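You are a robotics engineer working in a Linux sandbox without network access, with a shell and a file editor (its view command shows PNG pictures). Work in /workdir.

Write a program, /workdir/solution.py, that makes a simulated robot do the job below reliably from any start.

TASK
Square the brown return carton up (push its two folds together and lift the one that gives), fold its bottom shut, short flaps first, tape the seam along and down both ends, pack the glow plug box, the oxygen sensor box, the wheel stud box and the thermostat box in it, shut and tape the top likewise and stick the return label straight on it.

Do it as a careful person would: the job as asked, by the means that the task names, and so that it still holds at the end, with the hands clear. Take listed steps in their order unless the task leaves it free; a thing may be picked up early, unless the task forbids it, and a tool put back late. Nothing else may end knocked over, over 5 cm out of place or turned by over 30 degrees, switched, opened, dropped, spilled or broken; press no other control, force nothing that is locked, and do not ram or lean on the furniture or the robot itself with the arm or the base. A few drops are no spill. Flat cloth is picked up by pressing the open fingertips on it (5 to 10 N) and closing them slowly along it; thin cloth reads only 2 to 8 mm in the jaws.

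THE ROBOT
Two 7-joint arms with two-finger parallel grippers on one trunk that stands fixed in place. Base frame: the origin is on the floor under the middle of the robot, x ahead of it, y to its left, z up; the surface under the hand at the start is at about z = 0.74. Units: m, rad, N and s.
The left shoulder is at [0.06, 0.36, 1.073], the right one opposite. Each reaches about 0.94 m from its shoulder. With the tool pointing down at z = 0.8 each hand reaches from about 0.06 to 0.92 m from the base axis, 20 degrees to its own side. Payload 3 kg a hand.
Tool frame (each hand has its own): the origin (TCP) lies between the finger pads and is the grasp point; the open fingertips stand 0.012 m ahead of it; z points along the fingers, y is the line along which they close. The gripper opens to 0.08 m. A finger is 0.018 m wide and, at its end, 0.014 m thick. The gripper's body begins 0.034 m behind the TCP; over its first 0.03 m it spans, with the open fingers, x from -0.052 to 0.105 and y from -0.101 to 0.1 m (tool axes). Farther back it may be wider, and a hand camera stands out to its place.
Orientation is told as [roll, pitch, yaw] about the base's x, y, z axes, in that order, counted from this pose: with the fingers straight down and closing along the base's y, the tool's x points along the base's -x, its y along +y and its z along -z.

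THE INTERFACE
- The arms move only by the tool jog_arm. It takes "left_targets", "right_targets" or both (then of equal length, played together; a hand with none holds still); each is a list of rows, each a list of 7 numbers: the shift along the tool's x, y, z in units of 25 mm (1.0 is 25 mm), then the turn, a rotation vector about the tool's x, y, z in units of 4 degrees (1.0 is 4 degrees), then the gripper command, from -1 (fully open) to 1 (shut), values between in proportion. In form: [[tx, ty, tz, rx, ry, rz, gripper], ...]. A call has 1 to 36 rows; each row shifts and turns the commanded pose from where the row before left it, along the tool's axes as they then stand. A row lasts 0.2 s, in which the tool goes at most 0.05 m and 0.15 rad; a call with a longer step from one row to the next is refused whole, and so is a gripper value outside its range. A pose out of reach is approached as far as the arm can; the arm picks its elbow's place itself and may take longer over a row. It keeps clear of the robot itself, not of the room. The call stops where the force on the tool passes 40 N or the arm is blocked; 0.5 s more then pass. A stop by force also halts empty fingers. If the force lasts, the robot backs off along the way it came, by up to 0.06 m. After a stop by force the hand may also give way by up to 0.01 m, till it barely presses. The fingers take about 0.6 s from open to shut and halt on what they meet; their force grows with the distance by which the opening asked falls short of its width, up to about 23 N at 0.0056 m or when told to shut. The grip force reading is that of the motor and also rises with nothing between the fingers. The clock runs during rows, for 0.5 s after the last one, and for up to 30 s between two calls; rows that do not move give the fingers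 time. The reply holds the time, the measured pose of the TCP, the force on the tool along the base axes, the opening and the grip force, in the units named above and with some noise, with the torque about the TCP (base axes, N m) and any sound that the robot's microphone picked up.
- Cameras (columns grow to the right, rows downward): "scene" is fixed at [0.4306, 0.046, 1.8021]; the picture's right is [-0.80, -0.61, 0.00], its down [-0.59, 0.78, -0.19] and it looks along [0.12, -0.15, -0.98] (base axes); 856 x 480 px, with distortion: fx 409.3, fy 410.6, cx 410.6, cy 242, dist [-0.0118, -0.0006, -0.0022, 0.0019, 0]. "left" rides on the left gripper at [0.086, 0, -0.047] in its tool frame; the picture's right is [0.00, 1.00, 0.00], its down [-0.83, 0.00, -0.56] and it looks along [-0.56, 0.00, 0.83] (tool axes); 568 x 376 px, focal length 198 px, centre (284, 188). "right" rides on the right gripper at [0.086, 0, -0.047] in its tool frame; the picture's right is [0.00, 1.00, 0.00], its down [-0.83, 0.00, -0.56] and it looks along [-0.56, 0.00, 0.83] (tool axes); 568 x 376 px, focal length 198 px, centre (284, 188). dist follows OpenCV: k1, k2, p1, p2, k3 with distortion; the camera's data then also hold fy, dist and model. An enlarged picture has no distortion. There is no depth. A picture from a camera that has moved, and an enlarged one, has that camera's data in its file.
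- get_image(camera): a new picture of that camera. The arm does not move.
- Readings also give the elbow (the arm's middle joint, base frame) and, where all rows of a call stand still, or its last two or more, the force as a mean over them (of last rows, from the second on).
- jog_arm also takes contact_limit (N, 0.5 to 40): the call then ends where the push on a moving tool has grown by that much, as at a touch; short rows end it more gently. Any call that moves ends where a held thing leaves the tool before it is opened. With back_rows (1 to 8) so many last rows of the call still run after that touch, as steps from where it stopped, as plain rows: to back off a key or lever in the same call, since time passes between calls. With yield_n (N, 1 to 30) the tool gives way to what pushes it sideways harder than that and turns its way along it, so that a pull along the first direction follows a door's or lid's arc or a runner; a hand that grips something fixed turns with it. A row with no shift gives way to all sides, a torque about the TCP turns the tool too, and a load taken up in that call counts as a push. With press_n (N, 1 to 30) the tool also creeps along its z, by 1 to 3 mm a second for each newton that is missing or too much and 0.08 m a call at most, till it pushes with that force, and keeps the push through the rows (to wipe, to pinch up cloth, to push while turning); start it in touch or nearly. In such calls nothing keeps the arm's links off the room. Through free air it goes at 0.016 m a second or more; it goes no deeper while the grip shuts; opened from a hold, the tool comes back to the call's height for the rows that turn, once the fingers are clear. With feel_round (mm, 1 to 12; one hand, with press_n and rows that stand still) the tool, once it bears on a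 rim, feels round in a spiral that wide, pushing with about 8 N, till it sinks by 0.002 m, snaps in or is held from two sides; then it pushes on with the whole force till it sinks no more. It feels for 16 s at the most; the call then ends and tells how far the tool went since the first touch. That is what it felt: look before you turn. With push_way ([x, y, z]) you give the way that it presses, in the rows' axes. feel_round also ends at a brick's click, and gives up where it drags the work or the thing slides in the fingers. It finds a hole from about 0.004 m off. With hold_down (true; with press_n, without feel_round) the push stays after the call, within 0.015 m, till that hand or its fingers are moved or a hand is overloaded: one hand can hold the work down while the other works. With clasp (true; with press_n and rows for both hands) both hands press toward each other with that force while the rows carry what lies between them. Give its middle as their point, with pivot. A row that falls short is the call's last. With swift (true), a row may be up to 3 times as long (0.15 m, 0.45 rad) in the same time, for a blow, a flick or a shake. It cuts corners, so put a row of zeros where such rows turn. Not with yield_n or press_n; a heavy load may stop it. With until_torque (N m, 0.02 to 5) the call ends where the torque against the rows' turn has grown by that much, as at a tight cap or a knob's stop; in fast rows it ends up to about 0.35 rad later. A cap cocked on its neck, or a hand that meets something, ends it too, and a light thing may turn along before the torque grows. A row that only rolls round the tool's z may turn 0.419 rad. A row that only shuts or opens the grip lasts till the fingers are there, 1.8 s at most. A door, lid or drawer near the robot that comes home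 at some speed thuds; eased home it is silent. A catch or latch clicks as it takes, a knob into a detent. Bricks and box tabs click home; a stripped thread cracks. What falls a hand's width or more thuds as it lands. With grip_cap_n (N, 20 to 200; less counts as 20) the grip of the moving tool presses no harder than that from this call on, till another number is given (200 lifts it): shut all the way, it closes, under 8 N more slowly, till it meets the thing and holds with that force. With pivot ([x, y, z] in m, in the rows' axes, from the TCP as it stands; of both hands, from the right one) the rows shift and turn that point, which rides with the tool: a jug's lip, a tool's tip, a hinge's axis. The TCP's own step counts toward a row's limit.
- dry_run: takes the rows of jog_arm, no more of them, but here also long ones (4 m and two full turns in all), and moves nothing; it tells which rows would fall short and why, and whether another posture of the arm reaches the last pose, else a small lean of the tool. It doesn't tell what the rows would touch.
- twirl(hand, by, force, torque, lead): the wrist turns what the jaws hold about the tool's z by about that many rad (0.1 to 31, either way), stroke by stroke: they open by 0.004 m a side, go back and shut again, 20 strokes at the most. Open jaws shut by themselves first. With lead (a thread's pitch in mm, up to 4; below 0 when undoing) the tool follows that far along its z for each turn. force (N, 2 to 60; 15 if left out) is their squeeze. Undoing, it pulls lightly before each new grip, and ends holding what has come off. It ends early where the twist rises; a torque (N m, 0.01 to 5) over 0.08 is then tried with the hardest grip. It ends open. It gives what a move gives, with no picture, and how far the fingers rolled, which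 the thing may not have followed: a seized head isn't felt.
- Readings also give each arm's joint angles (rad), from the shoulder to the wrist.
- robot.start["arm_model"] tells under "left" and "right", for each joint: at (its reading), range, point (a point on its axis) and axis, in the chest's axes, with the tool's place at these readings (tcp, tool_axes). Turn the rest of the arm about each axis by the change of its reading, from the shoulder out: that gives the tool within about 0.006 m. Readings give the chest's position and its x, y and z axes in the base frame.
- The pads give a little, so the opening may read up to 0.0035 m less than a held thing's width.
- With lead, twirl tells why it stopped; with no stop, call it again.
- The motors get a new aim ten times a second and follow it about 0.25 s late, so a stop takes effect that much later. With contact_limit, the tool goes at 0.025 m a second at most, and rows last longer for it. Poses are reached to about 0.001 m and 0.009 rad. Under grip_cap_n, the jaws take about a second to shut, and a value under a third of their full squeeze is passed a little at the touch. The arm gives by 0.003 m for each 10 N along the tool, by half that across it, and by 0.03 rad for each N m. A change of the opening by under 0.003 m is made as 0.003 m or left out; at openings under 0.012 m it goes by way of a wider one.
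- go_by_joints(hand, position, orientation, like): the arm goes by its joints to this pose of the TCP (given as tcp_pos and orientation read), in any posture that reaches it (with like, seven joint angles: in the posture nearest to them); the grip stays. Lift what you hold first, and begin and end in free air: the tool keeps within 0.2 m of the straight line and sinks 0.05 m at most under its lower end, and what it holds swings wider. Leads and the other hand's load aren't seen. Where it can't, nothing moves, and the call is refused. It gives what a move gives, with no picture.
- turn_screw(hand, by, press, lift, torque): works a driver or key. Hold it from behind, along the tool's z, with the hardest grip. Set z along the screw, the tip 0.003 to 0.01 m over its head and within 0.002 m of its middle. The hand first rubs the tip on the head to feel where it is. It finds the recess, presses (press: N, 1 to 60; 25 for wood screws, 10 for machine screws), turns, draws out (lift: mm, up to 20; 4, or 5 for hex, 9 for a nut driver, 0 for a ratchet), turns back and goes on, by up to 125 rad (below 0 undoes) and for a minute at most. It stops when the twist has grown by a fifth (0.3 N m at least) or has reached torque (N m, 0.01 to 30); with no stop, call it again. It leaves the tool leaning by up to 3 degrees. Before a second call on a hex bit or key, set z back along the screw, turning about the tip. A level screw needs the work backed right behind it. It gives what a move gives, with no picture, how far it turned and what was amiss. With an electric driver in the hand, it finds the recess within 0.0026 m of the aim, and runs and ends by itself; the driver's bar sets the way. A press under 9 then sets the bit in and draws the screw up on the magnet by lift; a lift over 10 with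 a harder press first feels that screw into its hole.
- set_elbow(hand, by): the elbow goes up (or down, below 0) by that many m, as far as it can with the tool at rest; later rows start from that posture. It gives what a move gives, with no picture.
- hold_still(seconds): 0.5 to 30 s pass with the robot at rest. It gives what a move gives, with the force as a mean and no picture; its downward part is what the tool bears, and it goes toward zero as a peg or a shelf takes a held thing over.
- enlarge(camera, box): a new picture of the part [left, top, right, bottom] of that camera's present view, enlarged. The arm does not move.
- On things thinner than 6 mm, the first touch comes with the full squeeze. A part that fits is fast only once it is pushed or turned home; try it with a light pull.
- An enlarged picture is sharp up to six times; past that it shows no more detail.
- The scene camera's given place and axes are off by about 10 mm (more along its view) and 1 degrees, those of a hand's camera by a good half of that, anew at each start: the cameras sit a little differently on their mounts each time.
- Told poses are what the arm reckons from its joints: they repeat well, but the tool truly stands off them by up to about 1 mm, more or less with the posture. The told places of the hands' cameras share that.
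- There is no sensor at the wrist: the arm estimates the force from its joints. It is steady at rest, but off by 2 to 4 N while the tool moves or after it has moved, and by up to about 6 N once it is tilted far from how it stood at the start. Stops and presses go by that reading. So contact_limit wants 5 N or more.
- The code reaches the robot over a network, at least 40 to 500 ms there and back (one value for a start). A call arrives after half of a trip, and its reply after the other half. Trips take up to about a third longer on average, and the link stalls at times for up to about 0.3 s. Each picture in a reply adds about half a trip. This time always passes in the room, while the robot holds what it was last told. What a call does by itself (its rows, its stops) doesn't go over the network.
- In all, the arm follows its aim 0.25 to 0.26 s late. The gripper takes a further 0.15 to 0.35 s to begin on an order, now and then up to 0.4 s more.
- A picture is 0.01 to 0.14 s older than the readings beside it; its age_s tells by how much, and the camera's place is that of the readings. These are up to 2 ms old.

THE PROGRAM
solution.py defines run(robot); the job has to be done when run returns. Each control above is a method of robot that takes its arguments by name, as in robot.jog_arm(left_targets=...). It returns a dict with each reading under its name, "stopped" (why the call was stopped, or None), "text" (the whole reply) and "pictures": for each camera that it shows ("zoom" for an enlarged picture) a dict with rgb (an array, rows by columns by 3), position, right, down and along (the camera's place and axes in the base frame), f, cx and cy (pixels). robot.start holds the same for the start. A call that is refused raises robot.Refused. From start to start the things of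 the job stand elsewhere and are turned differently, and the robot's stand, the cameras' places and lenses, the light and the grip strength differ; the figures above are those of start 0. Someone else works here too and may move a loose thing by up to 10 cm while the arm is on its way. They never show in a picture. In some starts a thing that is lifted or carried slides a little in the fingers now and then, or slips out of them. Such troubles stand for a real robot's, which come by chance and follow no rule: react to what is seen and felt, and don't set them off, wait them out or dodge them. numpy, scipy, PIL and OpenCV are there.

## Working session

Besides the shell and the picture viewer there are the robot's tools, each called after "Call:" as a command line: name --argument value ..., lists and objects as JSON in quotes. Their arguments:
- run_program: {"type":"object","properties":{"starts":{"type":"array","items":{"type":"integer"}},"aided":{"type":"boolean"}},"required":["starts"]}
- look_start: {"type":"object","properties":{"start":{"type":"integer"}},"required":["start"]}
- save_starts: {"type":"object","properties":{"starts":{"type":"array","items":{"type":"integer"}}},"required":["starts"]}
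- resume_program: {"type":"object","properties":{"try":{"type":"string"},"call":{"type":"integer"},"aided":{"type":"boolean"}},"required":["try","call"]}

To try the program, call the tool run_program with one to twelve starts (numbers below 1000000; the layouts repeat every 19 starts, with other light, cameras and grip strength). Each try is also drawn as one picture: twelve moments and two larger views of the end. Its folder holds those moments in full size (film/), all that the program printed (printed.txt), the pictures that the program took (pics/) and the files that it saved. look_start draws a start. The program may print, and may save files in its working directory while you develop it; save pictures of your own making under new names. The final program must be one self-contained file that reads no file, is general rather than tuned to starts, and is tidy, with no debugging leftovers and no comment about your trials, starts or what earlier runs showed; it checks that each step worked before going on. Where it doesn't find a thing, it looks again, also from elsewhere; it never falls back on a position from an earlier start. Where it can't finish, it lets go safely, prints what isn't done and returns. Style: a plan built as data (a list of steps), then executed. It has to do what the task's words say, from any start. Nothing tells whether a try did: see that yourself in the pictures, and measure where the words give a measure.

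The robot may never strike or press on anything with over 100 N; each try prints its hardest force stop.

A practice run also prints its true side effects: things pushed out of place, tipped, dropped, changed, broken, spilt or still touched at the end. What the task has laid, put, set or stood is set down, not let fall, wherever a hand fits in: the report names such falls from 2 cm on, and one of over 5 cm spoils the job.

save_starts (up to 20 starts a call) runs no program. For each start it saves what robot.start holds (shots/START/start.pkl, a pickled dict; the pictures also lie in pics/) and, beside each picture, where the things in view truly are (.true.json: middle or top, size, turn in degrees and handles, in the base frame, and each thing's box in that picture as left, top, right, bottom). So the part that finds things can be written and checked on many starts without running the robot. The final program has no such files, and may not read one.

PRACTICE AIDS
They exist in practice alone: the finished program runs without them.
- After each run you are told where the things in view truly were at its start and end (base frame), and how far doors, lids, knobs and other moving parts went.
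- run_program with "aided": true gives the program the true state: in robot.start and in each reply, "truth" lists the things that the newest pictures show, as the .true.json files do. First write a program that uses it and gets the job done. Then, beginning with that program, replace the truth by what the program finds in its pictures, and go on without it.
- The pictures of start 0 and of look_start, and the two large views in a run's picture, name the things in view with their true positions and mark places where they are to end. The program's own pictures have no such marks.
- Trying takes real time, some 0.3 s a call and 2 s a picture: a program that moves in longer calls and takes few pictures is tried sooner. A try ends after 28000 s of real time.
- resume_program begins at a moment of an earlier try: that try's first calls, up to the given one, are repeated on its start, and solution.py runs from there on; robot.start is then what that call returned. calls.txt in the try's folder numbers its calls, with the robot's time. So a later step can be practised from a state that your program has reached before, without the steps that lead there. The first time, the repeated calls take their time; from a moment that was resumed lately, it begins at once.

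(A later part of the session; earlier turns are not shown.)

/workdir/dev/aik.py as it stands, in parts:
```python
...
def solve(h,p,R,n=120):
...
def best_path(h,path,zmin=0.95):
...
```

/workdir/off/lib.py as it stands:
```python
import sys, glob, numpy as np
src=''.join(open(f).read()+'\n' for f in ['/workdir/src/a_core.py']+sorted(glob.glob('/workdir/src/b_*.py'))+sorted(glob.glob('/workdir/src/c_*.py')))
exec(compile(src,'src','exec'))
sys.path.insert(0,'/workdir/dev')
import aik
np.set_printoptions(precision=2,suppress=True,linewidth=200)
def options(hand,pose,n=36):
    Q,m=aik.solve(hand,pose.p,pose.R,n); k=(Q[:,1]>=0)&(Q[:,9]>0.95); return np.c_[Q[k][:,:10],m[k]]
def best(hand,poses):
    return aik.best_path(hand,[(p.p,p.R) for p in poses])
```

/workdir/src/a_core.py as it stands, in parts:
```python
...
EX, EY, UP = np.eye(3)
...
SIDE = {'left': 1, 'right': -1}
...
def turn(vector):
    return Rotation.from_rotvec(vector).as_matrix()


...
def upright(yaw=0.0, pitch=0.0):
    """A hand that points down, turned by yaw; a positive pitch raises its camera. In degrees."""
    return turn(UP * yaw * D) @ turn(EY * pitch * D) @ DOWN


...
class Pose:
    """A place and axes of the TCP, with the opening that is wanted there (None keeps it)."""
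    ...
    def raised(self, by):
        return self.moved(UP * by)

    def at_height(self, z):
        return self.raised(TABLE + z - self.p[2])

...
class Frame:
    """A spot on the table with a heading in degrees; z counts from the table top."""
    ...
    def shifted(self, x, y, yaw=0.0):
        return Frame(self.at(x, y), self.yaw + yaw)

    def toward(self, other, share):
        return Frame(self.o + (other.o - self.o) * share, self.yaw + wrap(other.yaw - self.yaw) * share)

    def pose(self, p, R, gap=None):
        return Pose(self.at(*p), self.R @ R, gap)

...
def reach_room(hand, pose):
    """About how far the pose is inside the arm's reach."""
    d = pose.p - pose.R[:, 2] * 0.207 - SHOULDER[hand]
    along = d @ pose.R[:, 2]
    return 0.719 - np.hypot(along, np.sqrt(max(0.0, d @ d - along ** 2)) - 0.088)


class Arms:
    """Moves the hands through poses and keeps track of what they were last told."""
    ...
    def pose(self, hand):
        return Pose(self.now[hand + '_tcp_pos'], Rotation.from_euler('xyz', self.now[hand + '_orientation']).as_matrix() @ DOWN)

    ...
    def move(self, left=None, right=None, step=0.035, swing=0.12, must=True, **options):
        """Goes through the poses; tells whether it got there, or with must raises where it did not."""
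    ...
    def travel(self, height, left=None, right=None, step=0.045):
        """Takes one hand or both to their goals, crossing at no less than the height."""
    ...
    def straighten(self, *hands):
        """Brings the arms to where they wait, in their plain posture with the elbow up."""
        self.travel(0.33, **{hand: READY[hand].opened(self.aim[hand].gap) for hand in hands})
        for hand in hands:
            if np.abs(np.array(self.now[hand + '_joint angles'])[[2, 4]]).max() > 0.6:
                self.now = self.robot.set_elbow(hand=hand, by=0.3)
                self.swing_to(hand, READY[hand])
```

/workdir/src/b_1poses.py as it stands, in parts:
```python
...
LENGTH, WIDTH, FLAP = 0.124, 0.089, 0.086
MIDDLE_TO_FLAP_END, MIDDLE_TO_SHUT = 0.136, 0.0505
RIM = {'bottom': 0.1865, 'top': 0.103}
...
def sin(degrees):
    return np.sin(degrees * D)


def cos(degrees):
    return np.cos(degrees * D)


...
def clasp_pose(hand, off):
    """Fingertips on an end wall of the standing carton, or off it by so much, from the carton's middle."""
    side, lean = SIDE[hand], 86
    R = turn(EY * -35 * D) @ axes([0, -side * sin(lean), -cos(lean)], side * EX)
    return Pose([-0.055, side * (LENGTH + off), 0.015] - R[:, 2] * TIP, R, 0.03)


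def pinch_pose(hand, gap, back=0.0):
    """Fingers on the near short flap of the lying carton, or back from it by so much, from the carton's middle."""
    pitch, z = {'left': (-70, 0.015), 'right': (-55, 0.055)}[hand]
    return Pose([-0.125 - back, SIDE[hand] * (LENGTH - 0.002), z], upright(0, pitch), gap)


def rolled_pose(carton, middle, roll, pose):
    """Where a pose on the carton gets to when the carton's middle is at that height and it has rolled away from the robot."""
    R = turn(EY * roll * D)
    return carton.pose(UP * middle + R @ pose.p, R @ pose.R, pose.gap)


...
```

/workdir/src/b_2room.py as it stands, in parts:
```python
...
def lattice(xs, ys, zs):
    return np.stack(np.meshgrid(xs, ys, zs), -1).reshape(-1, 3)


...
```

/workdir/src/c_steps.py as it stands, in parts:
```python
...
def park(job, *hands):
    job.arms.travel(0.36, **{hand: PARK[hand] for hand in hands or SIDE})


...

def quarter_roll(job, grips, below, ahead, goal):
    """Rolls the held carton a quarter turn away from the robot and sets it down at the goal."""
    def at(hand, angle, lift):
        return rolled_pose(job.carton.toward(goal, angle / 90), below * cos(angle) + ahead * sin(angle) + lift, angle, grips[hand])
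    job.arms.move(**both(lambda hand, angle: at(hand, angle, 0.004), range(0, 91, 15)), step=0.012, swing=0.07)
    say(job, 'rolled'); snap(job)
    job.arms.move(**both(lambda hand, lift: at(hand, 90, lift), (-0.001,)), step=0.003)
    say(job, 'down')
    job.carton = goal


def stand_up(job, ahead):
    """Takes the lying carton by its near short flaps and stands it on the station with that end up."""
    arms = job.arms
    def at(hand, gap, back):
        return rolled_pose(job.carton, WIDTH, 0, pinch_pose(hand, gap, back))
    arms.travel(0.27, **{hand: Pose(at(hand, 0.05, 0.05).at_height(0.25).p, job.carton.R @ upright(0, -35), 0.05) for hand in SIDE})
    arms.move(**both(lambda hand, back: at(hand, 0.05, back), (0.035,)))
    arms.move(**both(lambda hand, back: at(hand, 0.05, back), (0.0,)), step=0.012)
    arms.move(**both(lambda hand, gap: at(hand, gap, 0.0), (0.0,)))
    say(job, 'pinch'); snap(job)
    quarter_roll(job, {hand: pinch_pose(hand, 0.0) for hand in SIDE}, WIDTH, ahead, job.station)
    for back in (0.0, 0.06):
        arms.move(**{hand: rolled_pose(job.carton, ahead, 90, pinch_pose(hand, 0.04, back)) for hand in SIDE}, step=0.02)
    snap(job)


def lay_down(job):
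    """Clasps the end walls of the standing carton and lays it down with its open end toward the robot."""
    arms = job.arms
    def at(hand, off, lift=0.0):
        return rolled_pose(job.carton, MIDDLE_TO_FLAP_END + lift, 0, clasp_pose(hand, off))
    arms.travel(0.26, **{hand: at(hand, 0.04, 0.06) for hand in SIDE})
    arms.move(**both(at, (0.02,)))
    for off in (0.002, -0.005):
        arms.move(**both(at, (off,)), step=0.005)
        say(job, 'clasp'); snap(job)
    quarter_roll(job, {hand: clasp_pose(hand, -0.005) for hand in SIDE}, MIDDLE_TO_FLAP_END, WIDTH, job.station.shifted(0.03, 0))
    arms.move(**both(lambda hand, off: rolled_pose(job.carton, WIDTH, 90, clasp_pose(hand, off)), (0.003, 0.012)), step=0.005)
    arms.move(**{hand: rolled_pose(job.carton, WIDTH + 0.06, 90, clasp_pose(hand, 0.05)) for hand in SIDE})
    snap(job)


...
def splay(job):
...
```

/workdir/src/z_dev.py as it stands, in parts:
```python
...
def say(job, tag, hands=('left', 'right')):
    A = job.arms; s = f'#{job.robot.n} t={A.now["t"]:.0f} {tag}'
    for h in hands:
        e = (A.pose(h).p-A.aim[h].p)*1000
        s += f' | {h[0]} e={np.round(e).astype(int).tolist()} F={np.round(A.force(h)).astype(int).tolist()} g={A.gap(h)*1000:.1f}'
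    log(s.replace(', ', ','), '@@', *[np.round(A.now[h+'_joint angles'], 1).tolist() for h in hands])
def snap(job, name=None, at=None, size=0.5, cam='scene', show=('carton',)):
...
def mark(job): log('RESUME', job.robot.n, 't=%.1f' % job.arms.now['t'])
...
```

```bash
cd /workdir && cat > off/a1.py <<'E'
from lib import *
print('left arm: best margin elbow-out family / elbow-in family / reach room at the end (T1 height)')
for pitch,z in ((-70,0.015),(-62,0.03),(-55,0.055),(-55,0.0)):
    print('pitch',pitch,z)
    for x in (0.53,0.57,0.61,0.65):
        row=[]
        for y in (-0.28,-0.23,-0.18,-0.13):
            C=Frame([x,y],10); g=Pose([-0.125,0.122,z],upright(0,pitch),0)
            o=options('left',rolled_pose(C,WIDTH,0,g),120); o=o[(abs(o[:,4])<1.5)]; a=o[o[:,2]<0]; b=o[o[:,2]>0]
            row.append('%.2f/%.2f/%.2f'%(a[:,-1].max() if len(a) else -1,b[:,-1].max() if len(b) else -1, min(reach_room('left',rolled_pose(C,h,90,g)) for h in (MIDDLE_TO_FLAP_END,MIDDLE_TO_SHUT))))
        print('  ',x,row)
C=Frame([0.6,-0.18],10); print(options('left',rolled_pose(C,WIDTH,0,pinch_pose('left',0)),120))
E
cd off && python3 a1.py
```

```text
left arm: best margin elbow-out family / elbow-in family / reach room at the end (T1 height)
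pitch -70 0.015
   0.53 ['-1.00/0.98/0.06', '-1.00/0.99/0.09', '-1.00/0.83/0.12', '-1.00/0.68/0.15']
   0.57 ['-1.00/0.98/0.03', '-1.00/0.97/0.06', '-1.00/0.88/0.09', '-1.00/0.74/0.11']
   0.61 ['-1.00/0.90/-0.00', '-1.00/0.97/0.03', '-1.00/0.94/0.05', '-1.00/0.81/0.08']
   0.65 ['-1.00/0.83/-0.03', '-1.00/0.86/-0.01', '-1.00/0.84/0.02', '-1.00/0.89/0.04']
pitch -62 0.03
   0.53 ['-1.00/1.11/0.03', '-1.00/0.95/0.06', '-1.00/0.80/0.09', '-1.00/0.65/0.11']
   0.57 ['-1.00/1.07/-0.00', '-1.00/1.01/0.03', '-1.00/0.85/0.06', '-1.00/0.72/0.08']
   0.61 ['-1.00/1.01/-0.03', '-1.00/1.07/-0.00', '-1.00/0.91/0.02', '-1.00/0.78/0.04']
   0.65 ['-1.00/0.96/-0.06', '-1.00/1.04/-0.04', '-1.00/0.99/-0.01', '-1.00/0.87/0.01']
pitch -55 0.055
   0.53 ['1.10/1.09/-0.00', '-1.00/0.93/0.03', '-1.00/0.77/0.05', '-1.00/0.63/0.08']
   0.57 ['1.15/1.14/-0.03', '-1.00/0.98/-0.01', '-1.00/0.82/0.02', '-1.00/0.68/0.04']
   0.61 ['-1.00/1.12/-0.07', '-1.00/1.04/-0.04', '-1.00/0.89/-0.02', '-1.00/0.76/0.01']
   0.65 ['-1.00/1.08/-0.10', '-1.00/1.12/-0.07', '-1.00/0.98/-0.05', '-1.00/0.84/-0.03']
pitch -55 0.0
   0.53 ['-1.00/1.07/0.04', '-1.00/0.97/0.07', '-1.00/0.81/0.09', '-1.00/0.68/0.12']
   0.57 ['1.03/1.03/0.00', '-1.00/1.03/0.03', '-1.00/0.87/0.06', '-1.00/0.74/0.08']
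   0.61 ['1.00/0.99/-0.03', '-1.00/1.08/0.00', '-1.00/0.95/0.03', '-1.00/0.81/0.05']
   0.65 ['-1.00/0.94/-0.06', '-1.00/1.03/-0.03', '-1.00/1.02/-0.01', '-1.00/0.90/0.01']
[[-0.88  0.58 -0.22  2.12  1.75  1.22 -2.64  0.2   0.16  1.29  0.92]
 [-0.49  0.69 -0.65  2.13  1.91  1.44 -2.59  0.26  0.2   1.28  0.91]
 [-0.29  0.81 -0.86  2.14  2.02  1.58 -2.54  0.3   0.22  1.25  0.84]
 [-0.18  0.92 -0.98  2.15  2.11  1.69 -2.49  0.32  0.24  1.23  0.75]
 [-0.1   1.02 -1.07  2.16  2.19  1.78 -2.45  0.34  0.26  1.2   0.67]
 [-0.05  1.11 -1.13  2.17  2.27  1.85 -2.4   0.36  0.27  1.18  0.59]
 [-0.    1.19 -1.17  2.18  2.35  1.92 -2.35  0.37  0.28  1.16  0.51]
 [ 0.03  1.27 -1.21  2.19  2.42  1.97 -2.3   0.37  0.29  1.14  0.44]
 [ 0.06  1.34 -1.24  2.2   2.49  2.01 -2.25  0.38  0.3   1.12  0.37]
 [ 0.09  1.41 -1.26  2.21  2.56  2.05 -2.21  0.38  0.31  1.1   0.3 ]
 [ 0.11  1.48 -1.28  2.21  2.63  2.08 -2.16  0.38  0.32  1.08  0.23]
 [ 0.13  1.54 -1.29  2.22  2.7   2.11 -2.11  0.38  0.32  1.06  0.16]
 [ 0.15  1.6  -1.3   2.22  2.76  2.13 -2.06  0.38  0.33  1.04  0.1 ]
 [ 0.16  1.65 -1.31  2.23  2.83  2.15 -2.01  0.38  0.33  1.03  0.03]
 [-1.77  0.73  0.73  2.12  1.39  0.75 -2.64  0.06  0.1   1.27  0.92]
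 [-1.94  0.86  0.93  2.13  1.24  0.59 -2.59  0.02  0.08  1.24  0.87]
 [-2.02  0.95  1.01  2.14  1.13  0.51 -2.54 -0.    0.08  1.22  0.78]
 [-2.07  1.02  1.07  2.15  1.03  0.45 -2.49 -0.02  0.07  1.21  0.71]
 [-2.11  1.07  1.1   2.16  0.95  0.4  -2.45 -0.03  0.07  1.19  0.66]
 [-2.14  1.11  1.13  2.17  0.87  0.36 -2.4  -0.04  0.07  1.18  0.62]
 [-2.16  1.15  1.15  2.18  0.79  0.33 -2.35 -0.04  0.07  1.17  0.58]
 [-2.18  1.19  1.16  2.19  0.72  0.31 -2.3  -0.05  0.07  1.16  0.54]
 [-2.19  1.22  1.17  2.2   0.65  0.29 -2.25 -0.06  0.07  1.15  0.51]
 [-2.21  1.24  1.18  2.21  0.58  0.27 -2.21 -0.06  0.07  1.14  0.49]
 [-2.22  1.27  1.19  2.21  0.51  0.26 -2.16 -0.07  0.07  1.14  0.46]
 [-2.23  1.29  1.19  2.22  0.45  0.25 -2.11 -0.07  0.07  1.13  0.44]
 [-2.24  1.32  1.19  2.22  0.38  0.24 -2.06 -0.07  0.07  1.12  0.41]
 [-2.25  1.34  1.19  2.23  0.31  0.23 -2.01 -0.08  0.07  1.12  0.39]
 [-2.26  1.36  1.19  2.23  0.25  0.23 -1.96 -0.08  0.07  1.11  0.37]
 [-2.27  1.38  1.19  2.24  0.18  0.22 -1.92 -0.08  0.07  1.1   0.35]
 [-2.28  1.4   1.19  2.24  0.12  0.22 -1.87 -0.09  0.07  1.1   0.33]
 [-2.28  1.42  1.19  2.24  0.05  0.22 -1.82 -0.09  0.07  1.09  0.31]
 [-2.29  1.44  1.19  2.24 -0.01  0.22 -1.77 -0.09  0.07  1.09  0.29]
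 [-2.3   1.45  1.19  2.24 -0.08  0.22 -1.72 -0.09  0.07  1.08  0.28]
 [-2.31  1.47  1.18  2.24 -0.14  0.22 -1.68 -0.1   0.07  1.07  0.26]
 [-2.31  1.49  1.18  2.23 -0.21  0.22 -1.63 -0.1   0.07  1.07  0.24]
 [-2.32  1.51  1.18  2.23 -0.27  0.23 -1.58 -0.1   0.08  1.06  0.22]
 [-2.33  1.53  1.18  2.23 -0.34  0.23 -1.53 -0.1   0.08  1.05  0.2 ]
 [-2.34  1.56  1.18  2.22 -0.41  0.24 -1.48 -0.1   0.08  1.05  0.17]
 [-2.35  1.58  1.18  2.22 -0.47  0.25 -1.44 -0.11  0.08  1.04  0.15]
 [-2.36  1.61  1.18  2.21 -0.54  0.27 -1.39 -0.11  0.08  1.03  0.12]
 [-2.37  1.63  1.18  2.2  -0.61  0.28 -1.34 -0.11  0.09  1.02  0.1 ]
 [-2.38  1.66  1.18  2.2  -0.68  0.3  -1.29 -0.11  0.09  1.01  0.07]
 [-2.39  1.7   1.19  2.19 -0.75  0.32 -1.24 -0.11  0.09  1.    0.03]]
```

```bash
cd /workdir && cat >> off/lib.py <<'E'
MIR=np.diag([1.,-1,1])
def asright(hand,pose): return (pose.p,pose.R) if hand=='right' else (MIR@pose.p,MIR@pose.R@MIR)
def options(hand,pose,n=36):
    Q,m=aik.solve('right',*asright(hand,pose),n); k=(Q[:,1]>=0)&(Q[:,9]>0.95); return np.c_[Q[k][:,:10],m[k]]
def best(hand,poses): return aik.best_path('right',[asright(hand,p) for p in poses])
def top(hand,pose):
    o=options(hand,pose,120)
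    if not len(o): return None
    return o[np.argmax(np.minimum(o[:,-1],0.5)*0.3+o[:,9])]
E
cat > off/a1.py <<'E'
from lib import *
for x,y in ((0.53,-0.26),(0.53,-0.14),(0.6,-0.18),(0.64,-0.14)):
    C=Frame([x,y],10); print(x,y)
    g=Pose([-0.125,0.122,0.015],upright(180,70),0)
    print('  pinch',top('left',rolled_pose(C,WIDTH,0,g)),top('left',rolled_pose(C,MIDDLE_TO_FLAP_END,90,g)))
    for h in SIDE:
        print('  clasp',h,top(h,rolled_pose(C,MIDDLE_TO_FLAP_END,0,clasp_pose(h,0))),top(h,rolled_pose(C,WIDTH,90,clasp_pose(h,0))))
E
cd off && python3 a1.py
```

```text
0.53 -0.26
  pinch [ 1.71  0.73 -0.48  1.96 -1.26  0.97 -0.62  0.06 -0.09  1.26  1.  ] [ 0.75  0.61 -0.    1.35  0.28  1.41 -2.3   0.24 -0.19  1.28  1.12]
  clasp left [ 1.22  0.55 -0.46  2.27  2.58  1.32 -3.36  0.17 -0.16  1.3   0.28] [ 0.6   0.62  0.01  2.05  2.23  1.23 -1.82  0.27 -0.22  1.28  0.63]
  clasp right [-1.14  0.73  0.64  2.09  0.7   1.55 -3.17  0.21 -0.57  1.27  0.48] [-0.48  0.78  0.05  1.75  0.96  1.87 -1.68  0.31 -0.49  1.24  0.95]
0.53 -0.14
  pinch [ 0.55  0.57  0.66  2.33 -1.8   1.46 -0.42  0.23 -0.2   1.3   0.71] [ 0.57  0.36  0.05  1.74  0.24  1.3  -2.45  0.22 -0.26  1.34  1.2 ]
  clasp left [ 1.39  0.55 -0.83  2.53  2.47  1.6  -3.31  0.16 -0.16  1.31  0.34] [ 0.31  0.52  0.07  2.26  2.01  1.33 -1.87  0.28 -0.28  1.31  0.78]
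  clasp right [-1.14  0.75  0.86  2.27  0.81  1.28 -3.17  0.22 -0.57  1.27  0.48] [-0.12  0.7  -0.11  1.91  1.2   1.81 -1.72  0.32 -0.4   1.26  1.03]
0.6 -0.18
  pinch [ 0.7   0.61  0.42  2.12 -1.82  1.32 -0.52  0.23 -0.18  1.29  0.92] [ 0.63  0.63 -0.06  1.3   0.27  1.47 -2.45  0.27 -0.21  1.28  1.1 ]
  clasp left [ 1.14  0.61 -0.62  2.27  2.42  1.47 -3.26  0.2  -0.16  1.29  0.39] [ 0.5   0.66 -0.09  1.99  2.06  1.33 -1.72  0.29 -0.24  1.27  0.8 ]
  clasp right [-0.78  0.73  0.49  1.98  0.92  1.53 -3.17  0.28 -0.52  1.26  0.48] [-0.26  0.87 -0.02  1.59  1.15  1.85 -1.58  0.34 -0.44  1.21  0.86]
0.64 -0.14
  pinch [ 0.85  0.55  0.13  2.16 -1.83  1.14 -0.47  0.21 -0.18  1.3   0.88] [ 0.52  0.69 -0.01  1.21  0.23  1.52 -2.49  0.29 -0.23  1.26  1.04]
  clasp left [ 1.07  0.67 -0.67  2.21  2.35  1.55 -3.22  0.22 -0.17  1.28  0.43] [ 0.38  0.71 -0.08  1.91  1.96  1.36 -1.68  0.31 -0.27  1.26  0.9 ]
  clasp right [-0.5   0.74  0.29  1.86  1.09  1.58 -3.17  0.31 -0.47  1.25  0.48] [-0.27  0.95  0.09  1.46  1.16  1.78 -1.48  0.36 -0.43  1.19  0.78]
```

```bash
cd /workdir && python3 - <<'E'
p='src/b_1poses.py'; s=open(p).read()
a=s.index('def pinch_pose'); b=s.index('def rolled_pose')
s=s[:a]+'''def pinch_pose(gap, back=0.0):
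    """The left hand on the left short flap of the lying carton, or back from it by so much, from the carton's middle."""
    return Pose([-0.125 - back, LENGTH - 0.002, 0.012], upright(180, 70), gap)


'''+s[b:]
open(p,'w').write(s)
p='src/c_steps.py'; s=open(p).read()
a=s.index('def quarter_roll'); b=s.index('def lay_down')
s=s[:a]+'''def quarter_roll(job, grips, below, ahead, goal):
    """Rolls the held carton a quarter turn away from the robot and sets it down at the goal."""
    def at(hand, angle, lift):
        return rolled_pose(job.carton.toward(goal, angle / 90), below * cos(angle) + ahead * sin(angle) + lift, angle, grips[hand])
    job.arms.move(**{hand: [at(hand, angle, 0.004) for angle in range(0, 91, 15)] for hand in grips}, step=0.012, swing=0.07)
    say(job, 'rolled'); snap(job)
    job.arms.move(**{hand: at(hand, 90, -0.001) for hand in grips}, step=0.003)
    say(job, 'down')
    job.carton = goal


def stand_up(job, ahead):
    """Takes the lying carton by a near short flap and stands it on the station with that end up."""
    arms = job.arms
    def at(gap, back):
        return rolled_pose(job.carton, WIDTH, 0, pinch_pose(gap, back))
    arms.travel(0.27, left=Pose(at(0.05, 0.08).at_height(0.25).p, job.carton.R @ upright(180, 35), 0.05))
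    arms.move(left=[at(0.05, 0.07).raised(0.04), at(0.05, 0.035)])
    arms.move(left=at(0.05, 0.0), step=0.012)
    arms.move(left=at(0.0, 0.0))
    say(job, 'pinch'); snap(job)
    quarter_roll(job, {'left': pinch_pose(0.0)}, WIDTH, ahead, job.station)
    for back in (0.0, 0.06):
        arms.move(left=rolled_pose(job.carton, ahead, 90, pinch_pose(0.04, back)), step=0.02)
    snap(job)


'''+s[b:]
open(p,'w').write(s)
E
cat > src/t2.py <<'E'
def script(job):
    job.station = Frame([0.595, -0.175], 10); job.carton = job.station.shifted(0.03, 0)
    job.arms.straighten('left', 'right'); say(job, 'straight')
    stand_up(job, MIDDLE_TO_SHUT); mark(job); say(job, 'stood')
    splay(job); mark(job)
    park(job); snap(job, 'open', job.carton.at(0, 0, 0.1), 0.5)
E
cd src && ./B t2.py
```

```text
(no output)
```

Call:
resume_program --try "054_start12" --call 150 --aided true

```text
start 12: the program ran to its end; ended at 358 s after 33 calls; force stops 0; side effects: none; picture: runs/056_start12/film.png
truly, at the start (base frame, m): brown return carton middle [0.596, -0.26, 0.742], turned -98.0 degrees; glow plug box middle [0.579, 0.056, 0.754], turned -21.0 degrees; brown return carton inside top [0.552, -0.253, 0.828], turned -98.0 degrees; oxygen sensor box middle [0.533, 0.187, 0.762], turned 28.0 degrees; wheel stud box middle [0.679, -0.04, 0.76], turned 98.0 degrees; thermostat box middle [0.667, 0.234, 0.765], turned -20.0 degrees; return label middle [0.792, 0.004, 0.815], turned -116.0 degrees; brown return carton left wall middle [0.601, -0.225, 0.749], turned to 2.0 degrees (shut 90.0, open 0.0); brown return carton left bottom flap middle [0.512, -0.212, 0.749], turned to 0.0 degrees (shut 90.0, open 0.0); brown return carton front bottom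 flap middle [0.503, -0.246, 0.742], turned to 0.0 degrees (shut 90.0, open 0.0); brown return carton back wall middle [0.571, -0.428, 0.752], turned to 178.0 degrees (shut 90.0, open 0.0); brown return carton back bottom flap middle [0.479, -0.414, 0.752], turned to 0.0 degrees (shut 90.0, open 0.0); brown return carton left top flap middle [0.69, -0.238, 0.749], turned to 0.0 degrees (shut 90.0, open 0.0); brown return carton front top flap middle [0.689, -0.274, 0.742], turned to 0.0 degrees (shut 90.0, open 0.0); brown return carton back top flap middle [0.664, -0.442, 0.752], turned to 0.0 degrees (shut 90.0, open 0.0); label feeder middle [0.815, -0.007, 0.777], turned -116.0 degrees
truly, at the end (base frame, m): brown return carton middle [0.731, -0.124, 0.792], turned -65.0 degrees; glow plug box middle [0.68, 0.139, 0.754], turned 0.0 degrees; brown return carton inside top [0.652, -0.16, 0.748], turned -65.0 degrees; oxygen sensor box middle [0.533, 0.187, 0.762], turned 28.0 degrees; wheel stud box middle [0.56, 0.299, 0.76], turned -90.0 degrees; thermostat box middle [0.667, 0.239, 0.765], turned -18.0 degrees; return label middle [0.792, 0.004, 0.815], turned -116.0 degrees
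truly, parts that move: brown return carton left wall turns from 90 (shut) to 0 (open) degrees: 2 at the start, 2 to 90.8 on the way, 90.8 at the end; brown return carton left bottom flap turns from 90 (shut) to 0 (open) degrees: 0 at the start, 0 to 90 on the way, 90 at the end; brown return carton front bottom flap turns from 90 (shut) to 0 (open) degrees: 0 at the start, 0 to 90.3 on the way, 90.2 at the end; brown return carton back wall turns from 90 (shut) to 0 (open) degrees: 178 at the start, 89.2 to 178 on the way, 89.2 at the end; brown return carton back bottom flap turns from 90 (shut) to 0 (open) degrees: 0 at the start, 0 to 90.3 on the way, 90.2 at the end; brown return carton left top flap turns from 90 (shut) to 0 (open) degrees: 0 at the start, -0.3 to 1.3 on the way, -0.3 at the end; brown return carton front top flap turns from 90 (shut) to 0 (open) degrees: 0 at the start, -0.1 to 4.4 on the way, -0.1 at the end; brown return carton back top flap turns from 90 (shut) to 0 (open) degrees: 0 at the start, 0 to 1.3 on the way, 1.2 at the end
```

```bash
cd /workdir && ./dev/L -v | cut -c1-260; ./dev/M 1 900 open
```

```text
#4   !set_elbow right hand out of reach, approached as far as the arm can: row 1
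#5 t=310 straight | l e=[0,1,0] F=[-1,-1,0] g=29.9 | r e=[0,0,0] F=[0,1,-1] g=29.9 @@ [-0.0, -0.2, -0.1, 2.3, -0.0, 1.1, -0.1] [-0.1, -0.2, -0.0, 2.3, -0.0, 1.1, -0.2]
#10 t=321 pinch | l e=[0,0,0] F=[-3,-2,-2] g=3.1 | r e=[0,0,0] F=[1,0,-1] g=29.9 @@ [0.8, 0.6, 0.3, 2.1, -1.8, 1.2, -0.5] [-0.1, -0.2, -0.0, 2.3, -0.0, 1.1, -0.2]
#11   S  bbf=90 carton=[7,-2,175]/-80/180 fbf=90 lbf=90 lw=91 rbf=90
#12 t=327 rolled | l e=[5,0,17] F=[4,4,30] g=3.4 | r e=[0,0,1] F=[-1,-1,-1] g=29.9 @@ [0.1, 0.8, 0.7, 1.4, -0.2, 1.3, -2.2] [-0.1, -0.2, -0.0, 2.3, -0.0, 1.1, -0.2]
#13   S  bbf=90 carton=[105,0,108]/-79/110 fbf=90 lbf=90 lw=91 rbf=90
#14 t=328 down | l e=[5,0,16] F=[3,4,30] g=3.4 | r e=[0,0,1] F=[0,-1,-1] g=29.9 @@ [0.1, 0.8, 0.7, 1.4, -0.2, 1.3, -2.2] [-0.1, -0.2, -0.0, 2.3, -0.0, 1.1, -0.2]
#17   S  bbf=90 carton=[126,25,52]/-66/90 fbf=90 lbf=90 lw=91 rbf=90
RESUME 17 t=331.3
#17 t=331 stood | l e=[0,0,0] F=[0,-1,-2] g=40.5 | r e=[1,0,0] F=[-2,0,-2] g=29.9 @@ [0.1, 0.7, 0.7, 1.4, -0.2, 1.4, -2.2] [-0.1, -0.2, -0.0, 2.3, -0.0, 1.1, -0.2]
#18   !dry_run left hand would fall short: row 4 (row 4: the arm would meet the other arm; short by 0.037 m and 0.349 rad; another posture of the arm reaches the last pose)
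#24 t=345 splay | l e=[0,0,0] F=[1,-2,0] g=36.0 | r e=[2,3,15] F=[-2,0,24] g=36.7 @@ [0.6, 0.7, 0.4, 1.7, -0.3, 0.8, -0.2] [-0.2, 1.0, 0.8, 1.3, -0.7, 1.1, -1.1]
#25   S  carton=[147,28,52]/-65/85 fbf=90 ftf=4 rbf=90
#29   S  carton=[143,27,52]/-65/90 fbf=90 lw=91 rbf=90
RESUME 29 t=350.5
#33   S open carton=[143,27,52]/-65/90
END 33
offset 150 (056_start12)
```

```bash
cd /workdir && python3 - <<'E'
p='src/c_steps.py'; s=open(p).read()
a=s.index('def quarter_roll'); b=s.index('def stand_up')
s=s[:a]+'''def quarter_roll(job, grips, below, ahead, goal, drawn_by):
    """Rolls the held carton a quarter turn over its far edge, which is drawn to its place by that angle."""
    edges = job.carton.shifted(ahead, 0), goal.shifted(-below, 0)
    def at(hand, angle, lift):
        frame = edges[0].toward(edges[1], min(1, angle / drawn_by)).shifted(below * sin(angle) - ahead * cos(angle), 0)
        return rolled_pose(frame, below * cos(angle) + ahead * sin(angle) + lift, angle, grips[hand])
    job.arms.move(**{hand: [at(hand, angle, 0.004) for angle in range(0, 91, 10)] for hand in grips}, step=0.012, swing=0.07)
    say(job, 'rolled'); snap(job)
    job.arms.move(**{hand: at(hand, 90, -0.001) for hand in grips}, step=0.003)
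    say(job, 'down')
    job.carton = goal


'''+s[b:]
s=s.replace("WIDTH, ahead, job.station)","WIDTH, ahead, job.station, 50)").replace("job.station.shifted(0.03, 0))","job.station.shifted(0.03, 0), 90)")
open(p,'w').write(s)
E
sed -i 's/MIDDLE_TO_FLAP_END, MIDDLE_TO_SHUT = 0.136, 0.0505/MIDDLE_TO_FLAP_END, MIDDLE_TO_SHUT = 0.136, 0.052/' src/b_1poses.py
cat > src/t2.py <<'E'
def script(job):
    job.station = Frame([0.595, -0.175], 10); job.carton = job.station.shifted(0.03, 0)
    stand_up(job, MIDDLE_TO_SHUT); mark(job); say(job, 'stood')
    if abs(job.robot.truth['carton']['yaw']+80) > 5: return
    job.arms.straighten('left')
    splay(job); mark(job)
    park(job); snap(job, 'open', job.carton.at(0, 0, 0.1), 0.5)
E
cd src && ./B t2.py
```

```text
(no output)
```

Call:
resume_program --try "056_start12" --call 155 --aided true

```text
start 12: the program ran to its end; ended at 365 s after 31 calls; force stops 0; side effects: none; picture: runs/057_start12/film.png
truly, at the start (base frame, m): brown return carton middle [0.596, -0.26, 0.742], turned -98.0 degrees; glow plug box middle [0.579, 0.056, 0.754], turned -21.0 degrees; brown return carton inside top [0.552, -0.253, 0.828], turned -98.0 degrees; oxygen sensor box middle [0.533, 0.187, 0.762], turned 28.0 degrees; wheel stud box middle [0.679, -0.04, 0.76], turned 98.0 degrees; thermostat box middle [0.667, 0.234, 0.765], turned -20.0 degrees; return label middle [0.792, 0.004, 0.815], turned -116.0 degrees; brown return carton left wall middle [0.601, -0.225, 0.749], turned to 2.0 degrees (shut 90.0, open 0.0); brown return carton left bottom flap middle [0.512, -0.212, 0.749], turned to 0.0 degrees (shut 90.0, open 0.0); brown return carton front bottom flap middle [0.503, -0.246, 0.742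], turned to 0.0 degrees (shut 90.0, open 0.0); brown return carton back wall middle [0.571, -0.428, 0.752], turned to 178.0 degrees (shut 90.0, open 0.0); brown return carton back bottom flap middle [0.479, -0.414, 0.752], turned to 0.0 degrees (shut 90.0, open 0.0); brown return carton left top flap middle [0.69, -0.238, 0.749], turned to 0.0 degrees (shut 90.0, open 0.0); brown return carton front top flap middle [0.689, -0.274, 0.742], turned to 0.0 degrees (shut 90.0, open 0.0); brown return carton back top flap middle [0.664, -0.442, 0.752], turned to 0.0 degrees (shut 90.0, open 0.0); label feeder middle [0.815, -0.007, 0.777], turned -116.0 degrees
truly, at the end (base frame, m): brown return carton middle [0.679, -0.162, 0.792], turned -80.0 degrees; glow plug box middle [0.68, 0.139, 0.754], turned 0.0 degrees; brown return carton inside top [0.594, -0.177, 0.748], turned -80.0 degrees; oxygen sensor box middle [0.533, 0.187, 0.762], turned 28.0 degrees; wheel stud box middle [0.56, 0.299, 0.76], turned -90.0 degrees; thermostat box middle [0.667, 0.239, 0.765], turned -18.0 degrees; return label middle [0.792, 0.004, 0.815], turned -116.0 degrees; brown return carton right top flap middle [0.616, -0.296, 0.882], turned to -0.2 degrees (shut 90.0, open 0.0)
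truly, parts that move: brown return carton left wall turns from 90 (shut) to 0 (open) degrees: 2 at the start, 2 to 90.8 on the way, 90.8 at the end; brown return carton left bottom flap turns from 90 (shut) to 0 (open) degrees: 0 at the start, 0 to 90 on the way, 90 at the end; brown return carton front bottom flap turns from 90 (shut) to 0 (open) degrees: 0 at the start, 0 to 90.3 on the way, 90.2 at the end; brown return carton back wall turns from 90 (shut) to 0 (open) degrees: 178 at the start, 89.2 to 178 on the way, 89.2 at the end; brown return carton back bottom flap turns from 90 (shut) to 0 (open) degrees: 0 at the start, 0 to 90.3 on the way, 90.2 at the end; brown return carton left top flap turns from 90 (shut) to 0 (open) degrees: 0 at the start, 0 to 1.3 on the way, 0.5 at the end; brown return carton front top flap turns from 90 (shut) to 0 (open) degrees: 0 at the start, -70 to 1 on the way, -37.6 at the end; brown return carton back top flap turns from 90 (shut) to 0 (open) degrees: 0 at the start, -68.3 to 1.2 on the way, -36.6 at the end
```

```bash
cd /workdir && ./dev/L -v | cut -c1-260; ./dev/M 1 900 open
```

```text
#6 t=322 pinch | l e=[0,0,0] F=[-2,0,-1] g=3.1 | r e=[0,0,0] F=[-1,0,-2] g=29.9 @@ [0.8, 0.6, 0.3, 2.1, -1.8, 1.2, -0.5] [-0.1, -0.2, -0.0, 2.3, -0.0, 1.1, -0.2]
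#7   S  bbf=90 carton=[6,-1,175]/-80/180 fbf=90 lbf=90 lw=91 rbf=90
#8 t=329 rolled | l e=[0,-1,4] F=[-1,1,6] g=3.1 | r e=[0,0,0] F=[0,-1,0] g=29.9 @@ [0.1, 0.8, 0.6, 1.4, -0.2, 1.3, -2.2] [-0.1, -0.2, -0.0, 2.3, -0.0, 1.1, -0.2]
#9   S  bbf=90 carton=[57,-1,52]/-80/90 fbf=90 lbf=90 lw=91 rbf=90
#10 t=330 down | l e=[0,-1,9] F=[-2,0,14] g=3.1 | r e=[0,0,0] F=[0,-1,-1] g=29.9 @@ [0.1, 0.8, 0.6, 1.4, -0.2, 1.3, -2.2] [-0.1, -0.2, -0.0, 2.3, -0.0, 1.1, -0.2]
#13   S  bbf=90 carton=[87,-2,52]/-79/90 fbf=90 lbf=90 lw=91 rbf=90
RESUME 13 t=332.8
#13 t=333 stood | l e=[0,0,1] F=[0,0,-1] g=40.1 | r e=[0,0,0] F=[0,0,2] g=29.9 @@ [0.1, 0.7, 0.6, 1.4, -0.1, 1.4, -2.2] [-0.1, -0.2, -0.0, 2.3, -0.0, 1.1, -0.2]
#16   !dry_run left hand would fall short: row 5 (row 5: the arm would meet the other arm; short by 0.073 m and 0.157 rad; another posture of the arm reaches the last pose)
#22 t=353 splay | l e=[1,0,3] F=[4,0,4] g=36.7 | r e=[2,-1,2] F=[-5,0,3] g=37.1 @@ [0.4, 0.7, 0.7, 1.7, -0.6, 0.9, -0.1] [-0.2, 1.0, 0.7, 1.3, -0.6, 1.1, -1.1]
#23   S  bbf=90 btf=-68 carton=[86,-2,52]/-80/90 fbf=90 ftf=-70 lw=91
#27   S  bbf=90 btf=-37 carton=[85,-2,52]/-80/90 fbf=90 ftf=-38 lw=91
RESUME 27 t=359.0
#31   S open carton=[85,-2,52]/-80/90
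END 31
offset 155 (057_start12)
```

```bash
cd /workdir
cat > off/a2.py <<'E'
from lib import *
def boxpts(xs,ys,zs,n=9):
    g=lattice(np.linspace(*xs,n),np.linspace(*ys,n),np.linspace(*zs,n)); return g
H=np.vstack([boxpts((-.022,.022),(-.101,.101),(-.09,-.034)),boxpts((-.056,0),(-.03,.03),(-.085,-.046)),boxpts((.022,.111),(-.022,.022),(-.086,-.049),19),boxpts((-.045,.045),(-.045,.045),(-.2,-.09))])
def room(p,R,splay=37,rim=0.103):
    out=[]
    for dz in np.linspace(0,0.15,16):
        P=H@R.T+p+UP*dz; h=np.maximum(P[:,2]-rim,0)
        wx=np.where(h<0.086*cos(splay),0.085+h*np.tan(splay*D),9); wy=np.where(h<0.086,0.12,9)
        out.append([(wx+P[:,0]).min(),(wx-P[:,0]).min(),(wy+P[:,1]).min(),(wy-P[:,1]).min(),P[:,2].min()])
    return np.round(np.min(out,0)*1000).astype(int)
if __name__=='__main__':
  for splay in (37,50):
    print('splay',splay)
    for z0,roll,y0 in ((0.032,14,0.02),(0.036,-12,-0.02),(0.041,0,0),(0.046,0,0),(0.051,0,0)):
        print('z0',z0,'roll',roll)
        for pitch in (8,12,16,20,25,30,35):
            r=room(np.array([0,y0,z0]),turn(EX*roll*D)@upright(180,pitch),splay); print('    pitch',pitch,'x0',(r[1]-r[0])/2,'+-',(r[0]+r[1])/2,'y',r[2:4],'low',r[4])
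E
cd off && python3 a2.py
```

```text
splay 37
z0 0.032 roll 14
    pitch 8 x0 -18.0 +- 0.0 y [20  9] low 37
    pitch 12 x0 -13.0 +- 0.0 y [20  9] low 35
    pitch 16 x0 -8.0 +- 0.0 y [20  8] low 33
    pitch 20 x0 -1.0 +- 2.0 y [20  8] low 31
    pitch 25 x0 8.5 +- 5.5 y [20  7] low 28
    pitch 30 x0 21.0 +- 6.0 y [20  6] low 25
    pitch 35 x0 35.0 +- 6.0 y [21  6] low 22
z0 0.036 roll -12
    pitch 8 x0 -18.0 +- 0.0 y [ 8 22] low 45
    pitch 12 x0 -13.0 +- 0.0 y [ 7 22] low 43
    pitch 16 x0 -6.5 +- 1.5 y [ 7 22] low 41
    pitch 20 x0 1.0 +- 4.0 y [ 6 22] low 39
    pitch 25 x0 10.0 +- 8.0 y [ 6 22] low 36
    pitch 30 x0 22.0 +- 10.0 y [ 5 23] low 33
    pitch 35 x0 34.5 +- 10.5 y [ 4 23] low 30
z0 0.041 roll 0
    pitch 8 x0 -18.5 +- 1.5 y [19 19] low 72
    pitch 12 x0 -11.0 +- 4.0 y [19 19] low 70
    pitch 16 x0 -2.5 +- 6.5 y [19 19] low 68
    pitch 20 x0 5.5 +- 8.5 y [19 19] low 65
    pitch 25 x0 14.5 +- 12.5 y [19 19] low 59
    pitch 30 x0 23.0 +- 17.0 y [19 19] low 53
    pitch 35 x0 33.5 +- 20.5 y [19 19] low 47
z0 0.046 roll 0
    pitch 8 x0 -16.5 +- 3.5 y [19 19] low 77
    pitch 12 x0 -9.5 +- 6.5 y [19 19] low 75
    pitch 16 x0 -1.5 +- 8.5 y [19 19] low 73
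    pitch 20 x0 6.5 +- 11.5 y [19 19] low 70
    pitch 25 x0 16.5 +- 14.5 y [19 19] low 64
    pitch 30 x0 25.0 +- 19.0 y [19 19] low 58
    pitch 35 x0 33.5 +- 23.5 y [19 19] low 52
z0 0.051 roll 0
    pitch 8 x0 -15.0 +- 6.0 y [19 19] low 82
    pitch 12 x0 -8.0 +- 9.0 y [19 19] low 80
    pitch 16 x0 -0.5 +- 11.5 y [19 19] low 78
    pitch 20 x0 7.5 +- 14.5 y [19 19] low 75
    pitch 25 x0 18.0 +- 17.0 y [19 19] low 69
    pitch 30 x0 27.0 +- 21.0 y [19 19] low 63
    pitch 35 x0 35.5 +- 25.5 y [19 19] low 57
splay 50
z0 0.032 roll 14
    pitch 8 x0 -18.0 +- 0.0 y [20  9] low 37
    pitch 12 x0 -13.0 +- 0.0 y [20  9] low 35
    pitch 16 x0 -8.0 +- 0.0 y [20  8] low 33
    pitch 20 x0 0.5 +- 3.5 y [20  8] low 31
    pitch 25 x0 11.0 +- 9.0 y [20  7] low 28
    pitch 30 x0 24.5 +- 11.5 y [20  6] low 25
    pitch 35 x0 39.0 +- 12.0 y [21  6] low 22
z0 0.036 roll -12
    pitch 8 x0 -18.0 +- 0.0 y [ 8 22] low 45
    pitch 12 x0 -13.0 +- 0.0 y [ 7 22] low 43
    pitch 16 x0 -5.5 +- 2.5 y [ 7 22] low 41
    pitch 20 x0 3.5 +- 6.5 y [ 6 22] low 39
    pitch 25 x0 14.0 +- 12.0 y [ 6 22] low 36
    pitch 30 x0 26.5 +- 15.5 y [ 5 23] low 33
    pitch 35 x0 40.5 +- 17.5 y [ 4 23] low 30
z0 0.041 roll 0
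    pitch 8 x0 -18.0 +- 2.0 y [19 19] low 72
    pitch 12 x0 -9.0 +- 6.0 y [19 19] low 70
    pitch 16 x0 1.0 +- 10.0 y [19 19] low 68
    pitch 20 x0 10.5 +- 13.5 y [19 19] low 65
    pitch 25 x0 21.0 +- 19.0 y [19 19] low 59
    pitch 30 x0 31.0 +- 25.0 y [19 19] low 53
    pitch 35 x0 41.5 +- 30.5 y [19 19] low 47
z0 0.046 roll 0
    pitch 8 x0 -15.5 +- 5.5 y [19 19] low 77
    pitch 12 x0 -6.5 +- 9.5 y [19 19] low 75
    pitch 16 x0 3.0 +- 13.0 y [19 19] low 73
    pitch 20 x0 12.5 +- 17.5 y [19 19] low 70
    pitch 25 x0 24.0 +- 22.0 y [19 19] low 64
    pitch 30 x0 34.0 +- 28.0 y [19 19] low 58
    pitch 35 x0 44.0 +- 34.0 y [19 19] low 52
z0 0.051 roll 0
    pitch 8 x0 -12.5 +- 8.5 y [19 19] low 82
    pitch 12 x0 -4.0 +- 13.0 y [19 19] low 80
    pitch 16 x0 5.0 +- 17.0 y [19 19] low 78
    pitch 20 x0 14.5 +- 21.5 y [19 19] low 75
    pitch 25 x0 26.0 +- 26.0 y [19 19] low 69
    pitch 30 x0 37.0 +- 31.0 y [19 19] low 63
    pitch 35 x0 47.0 +- 37.0 y [19 19] low 57
```

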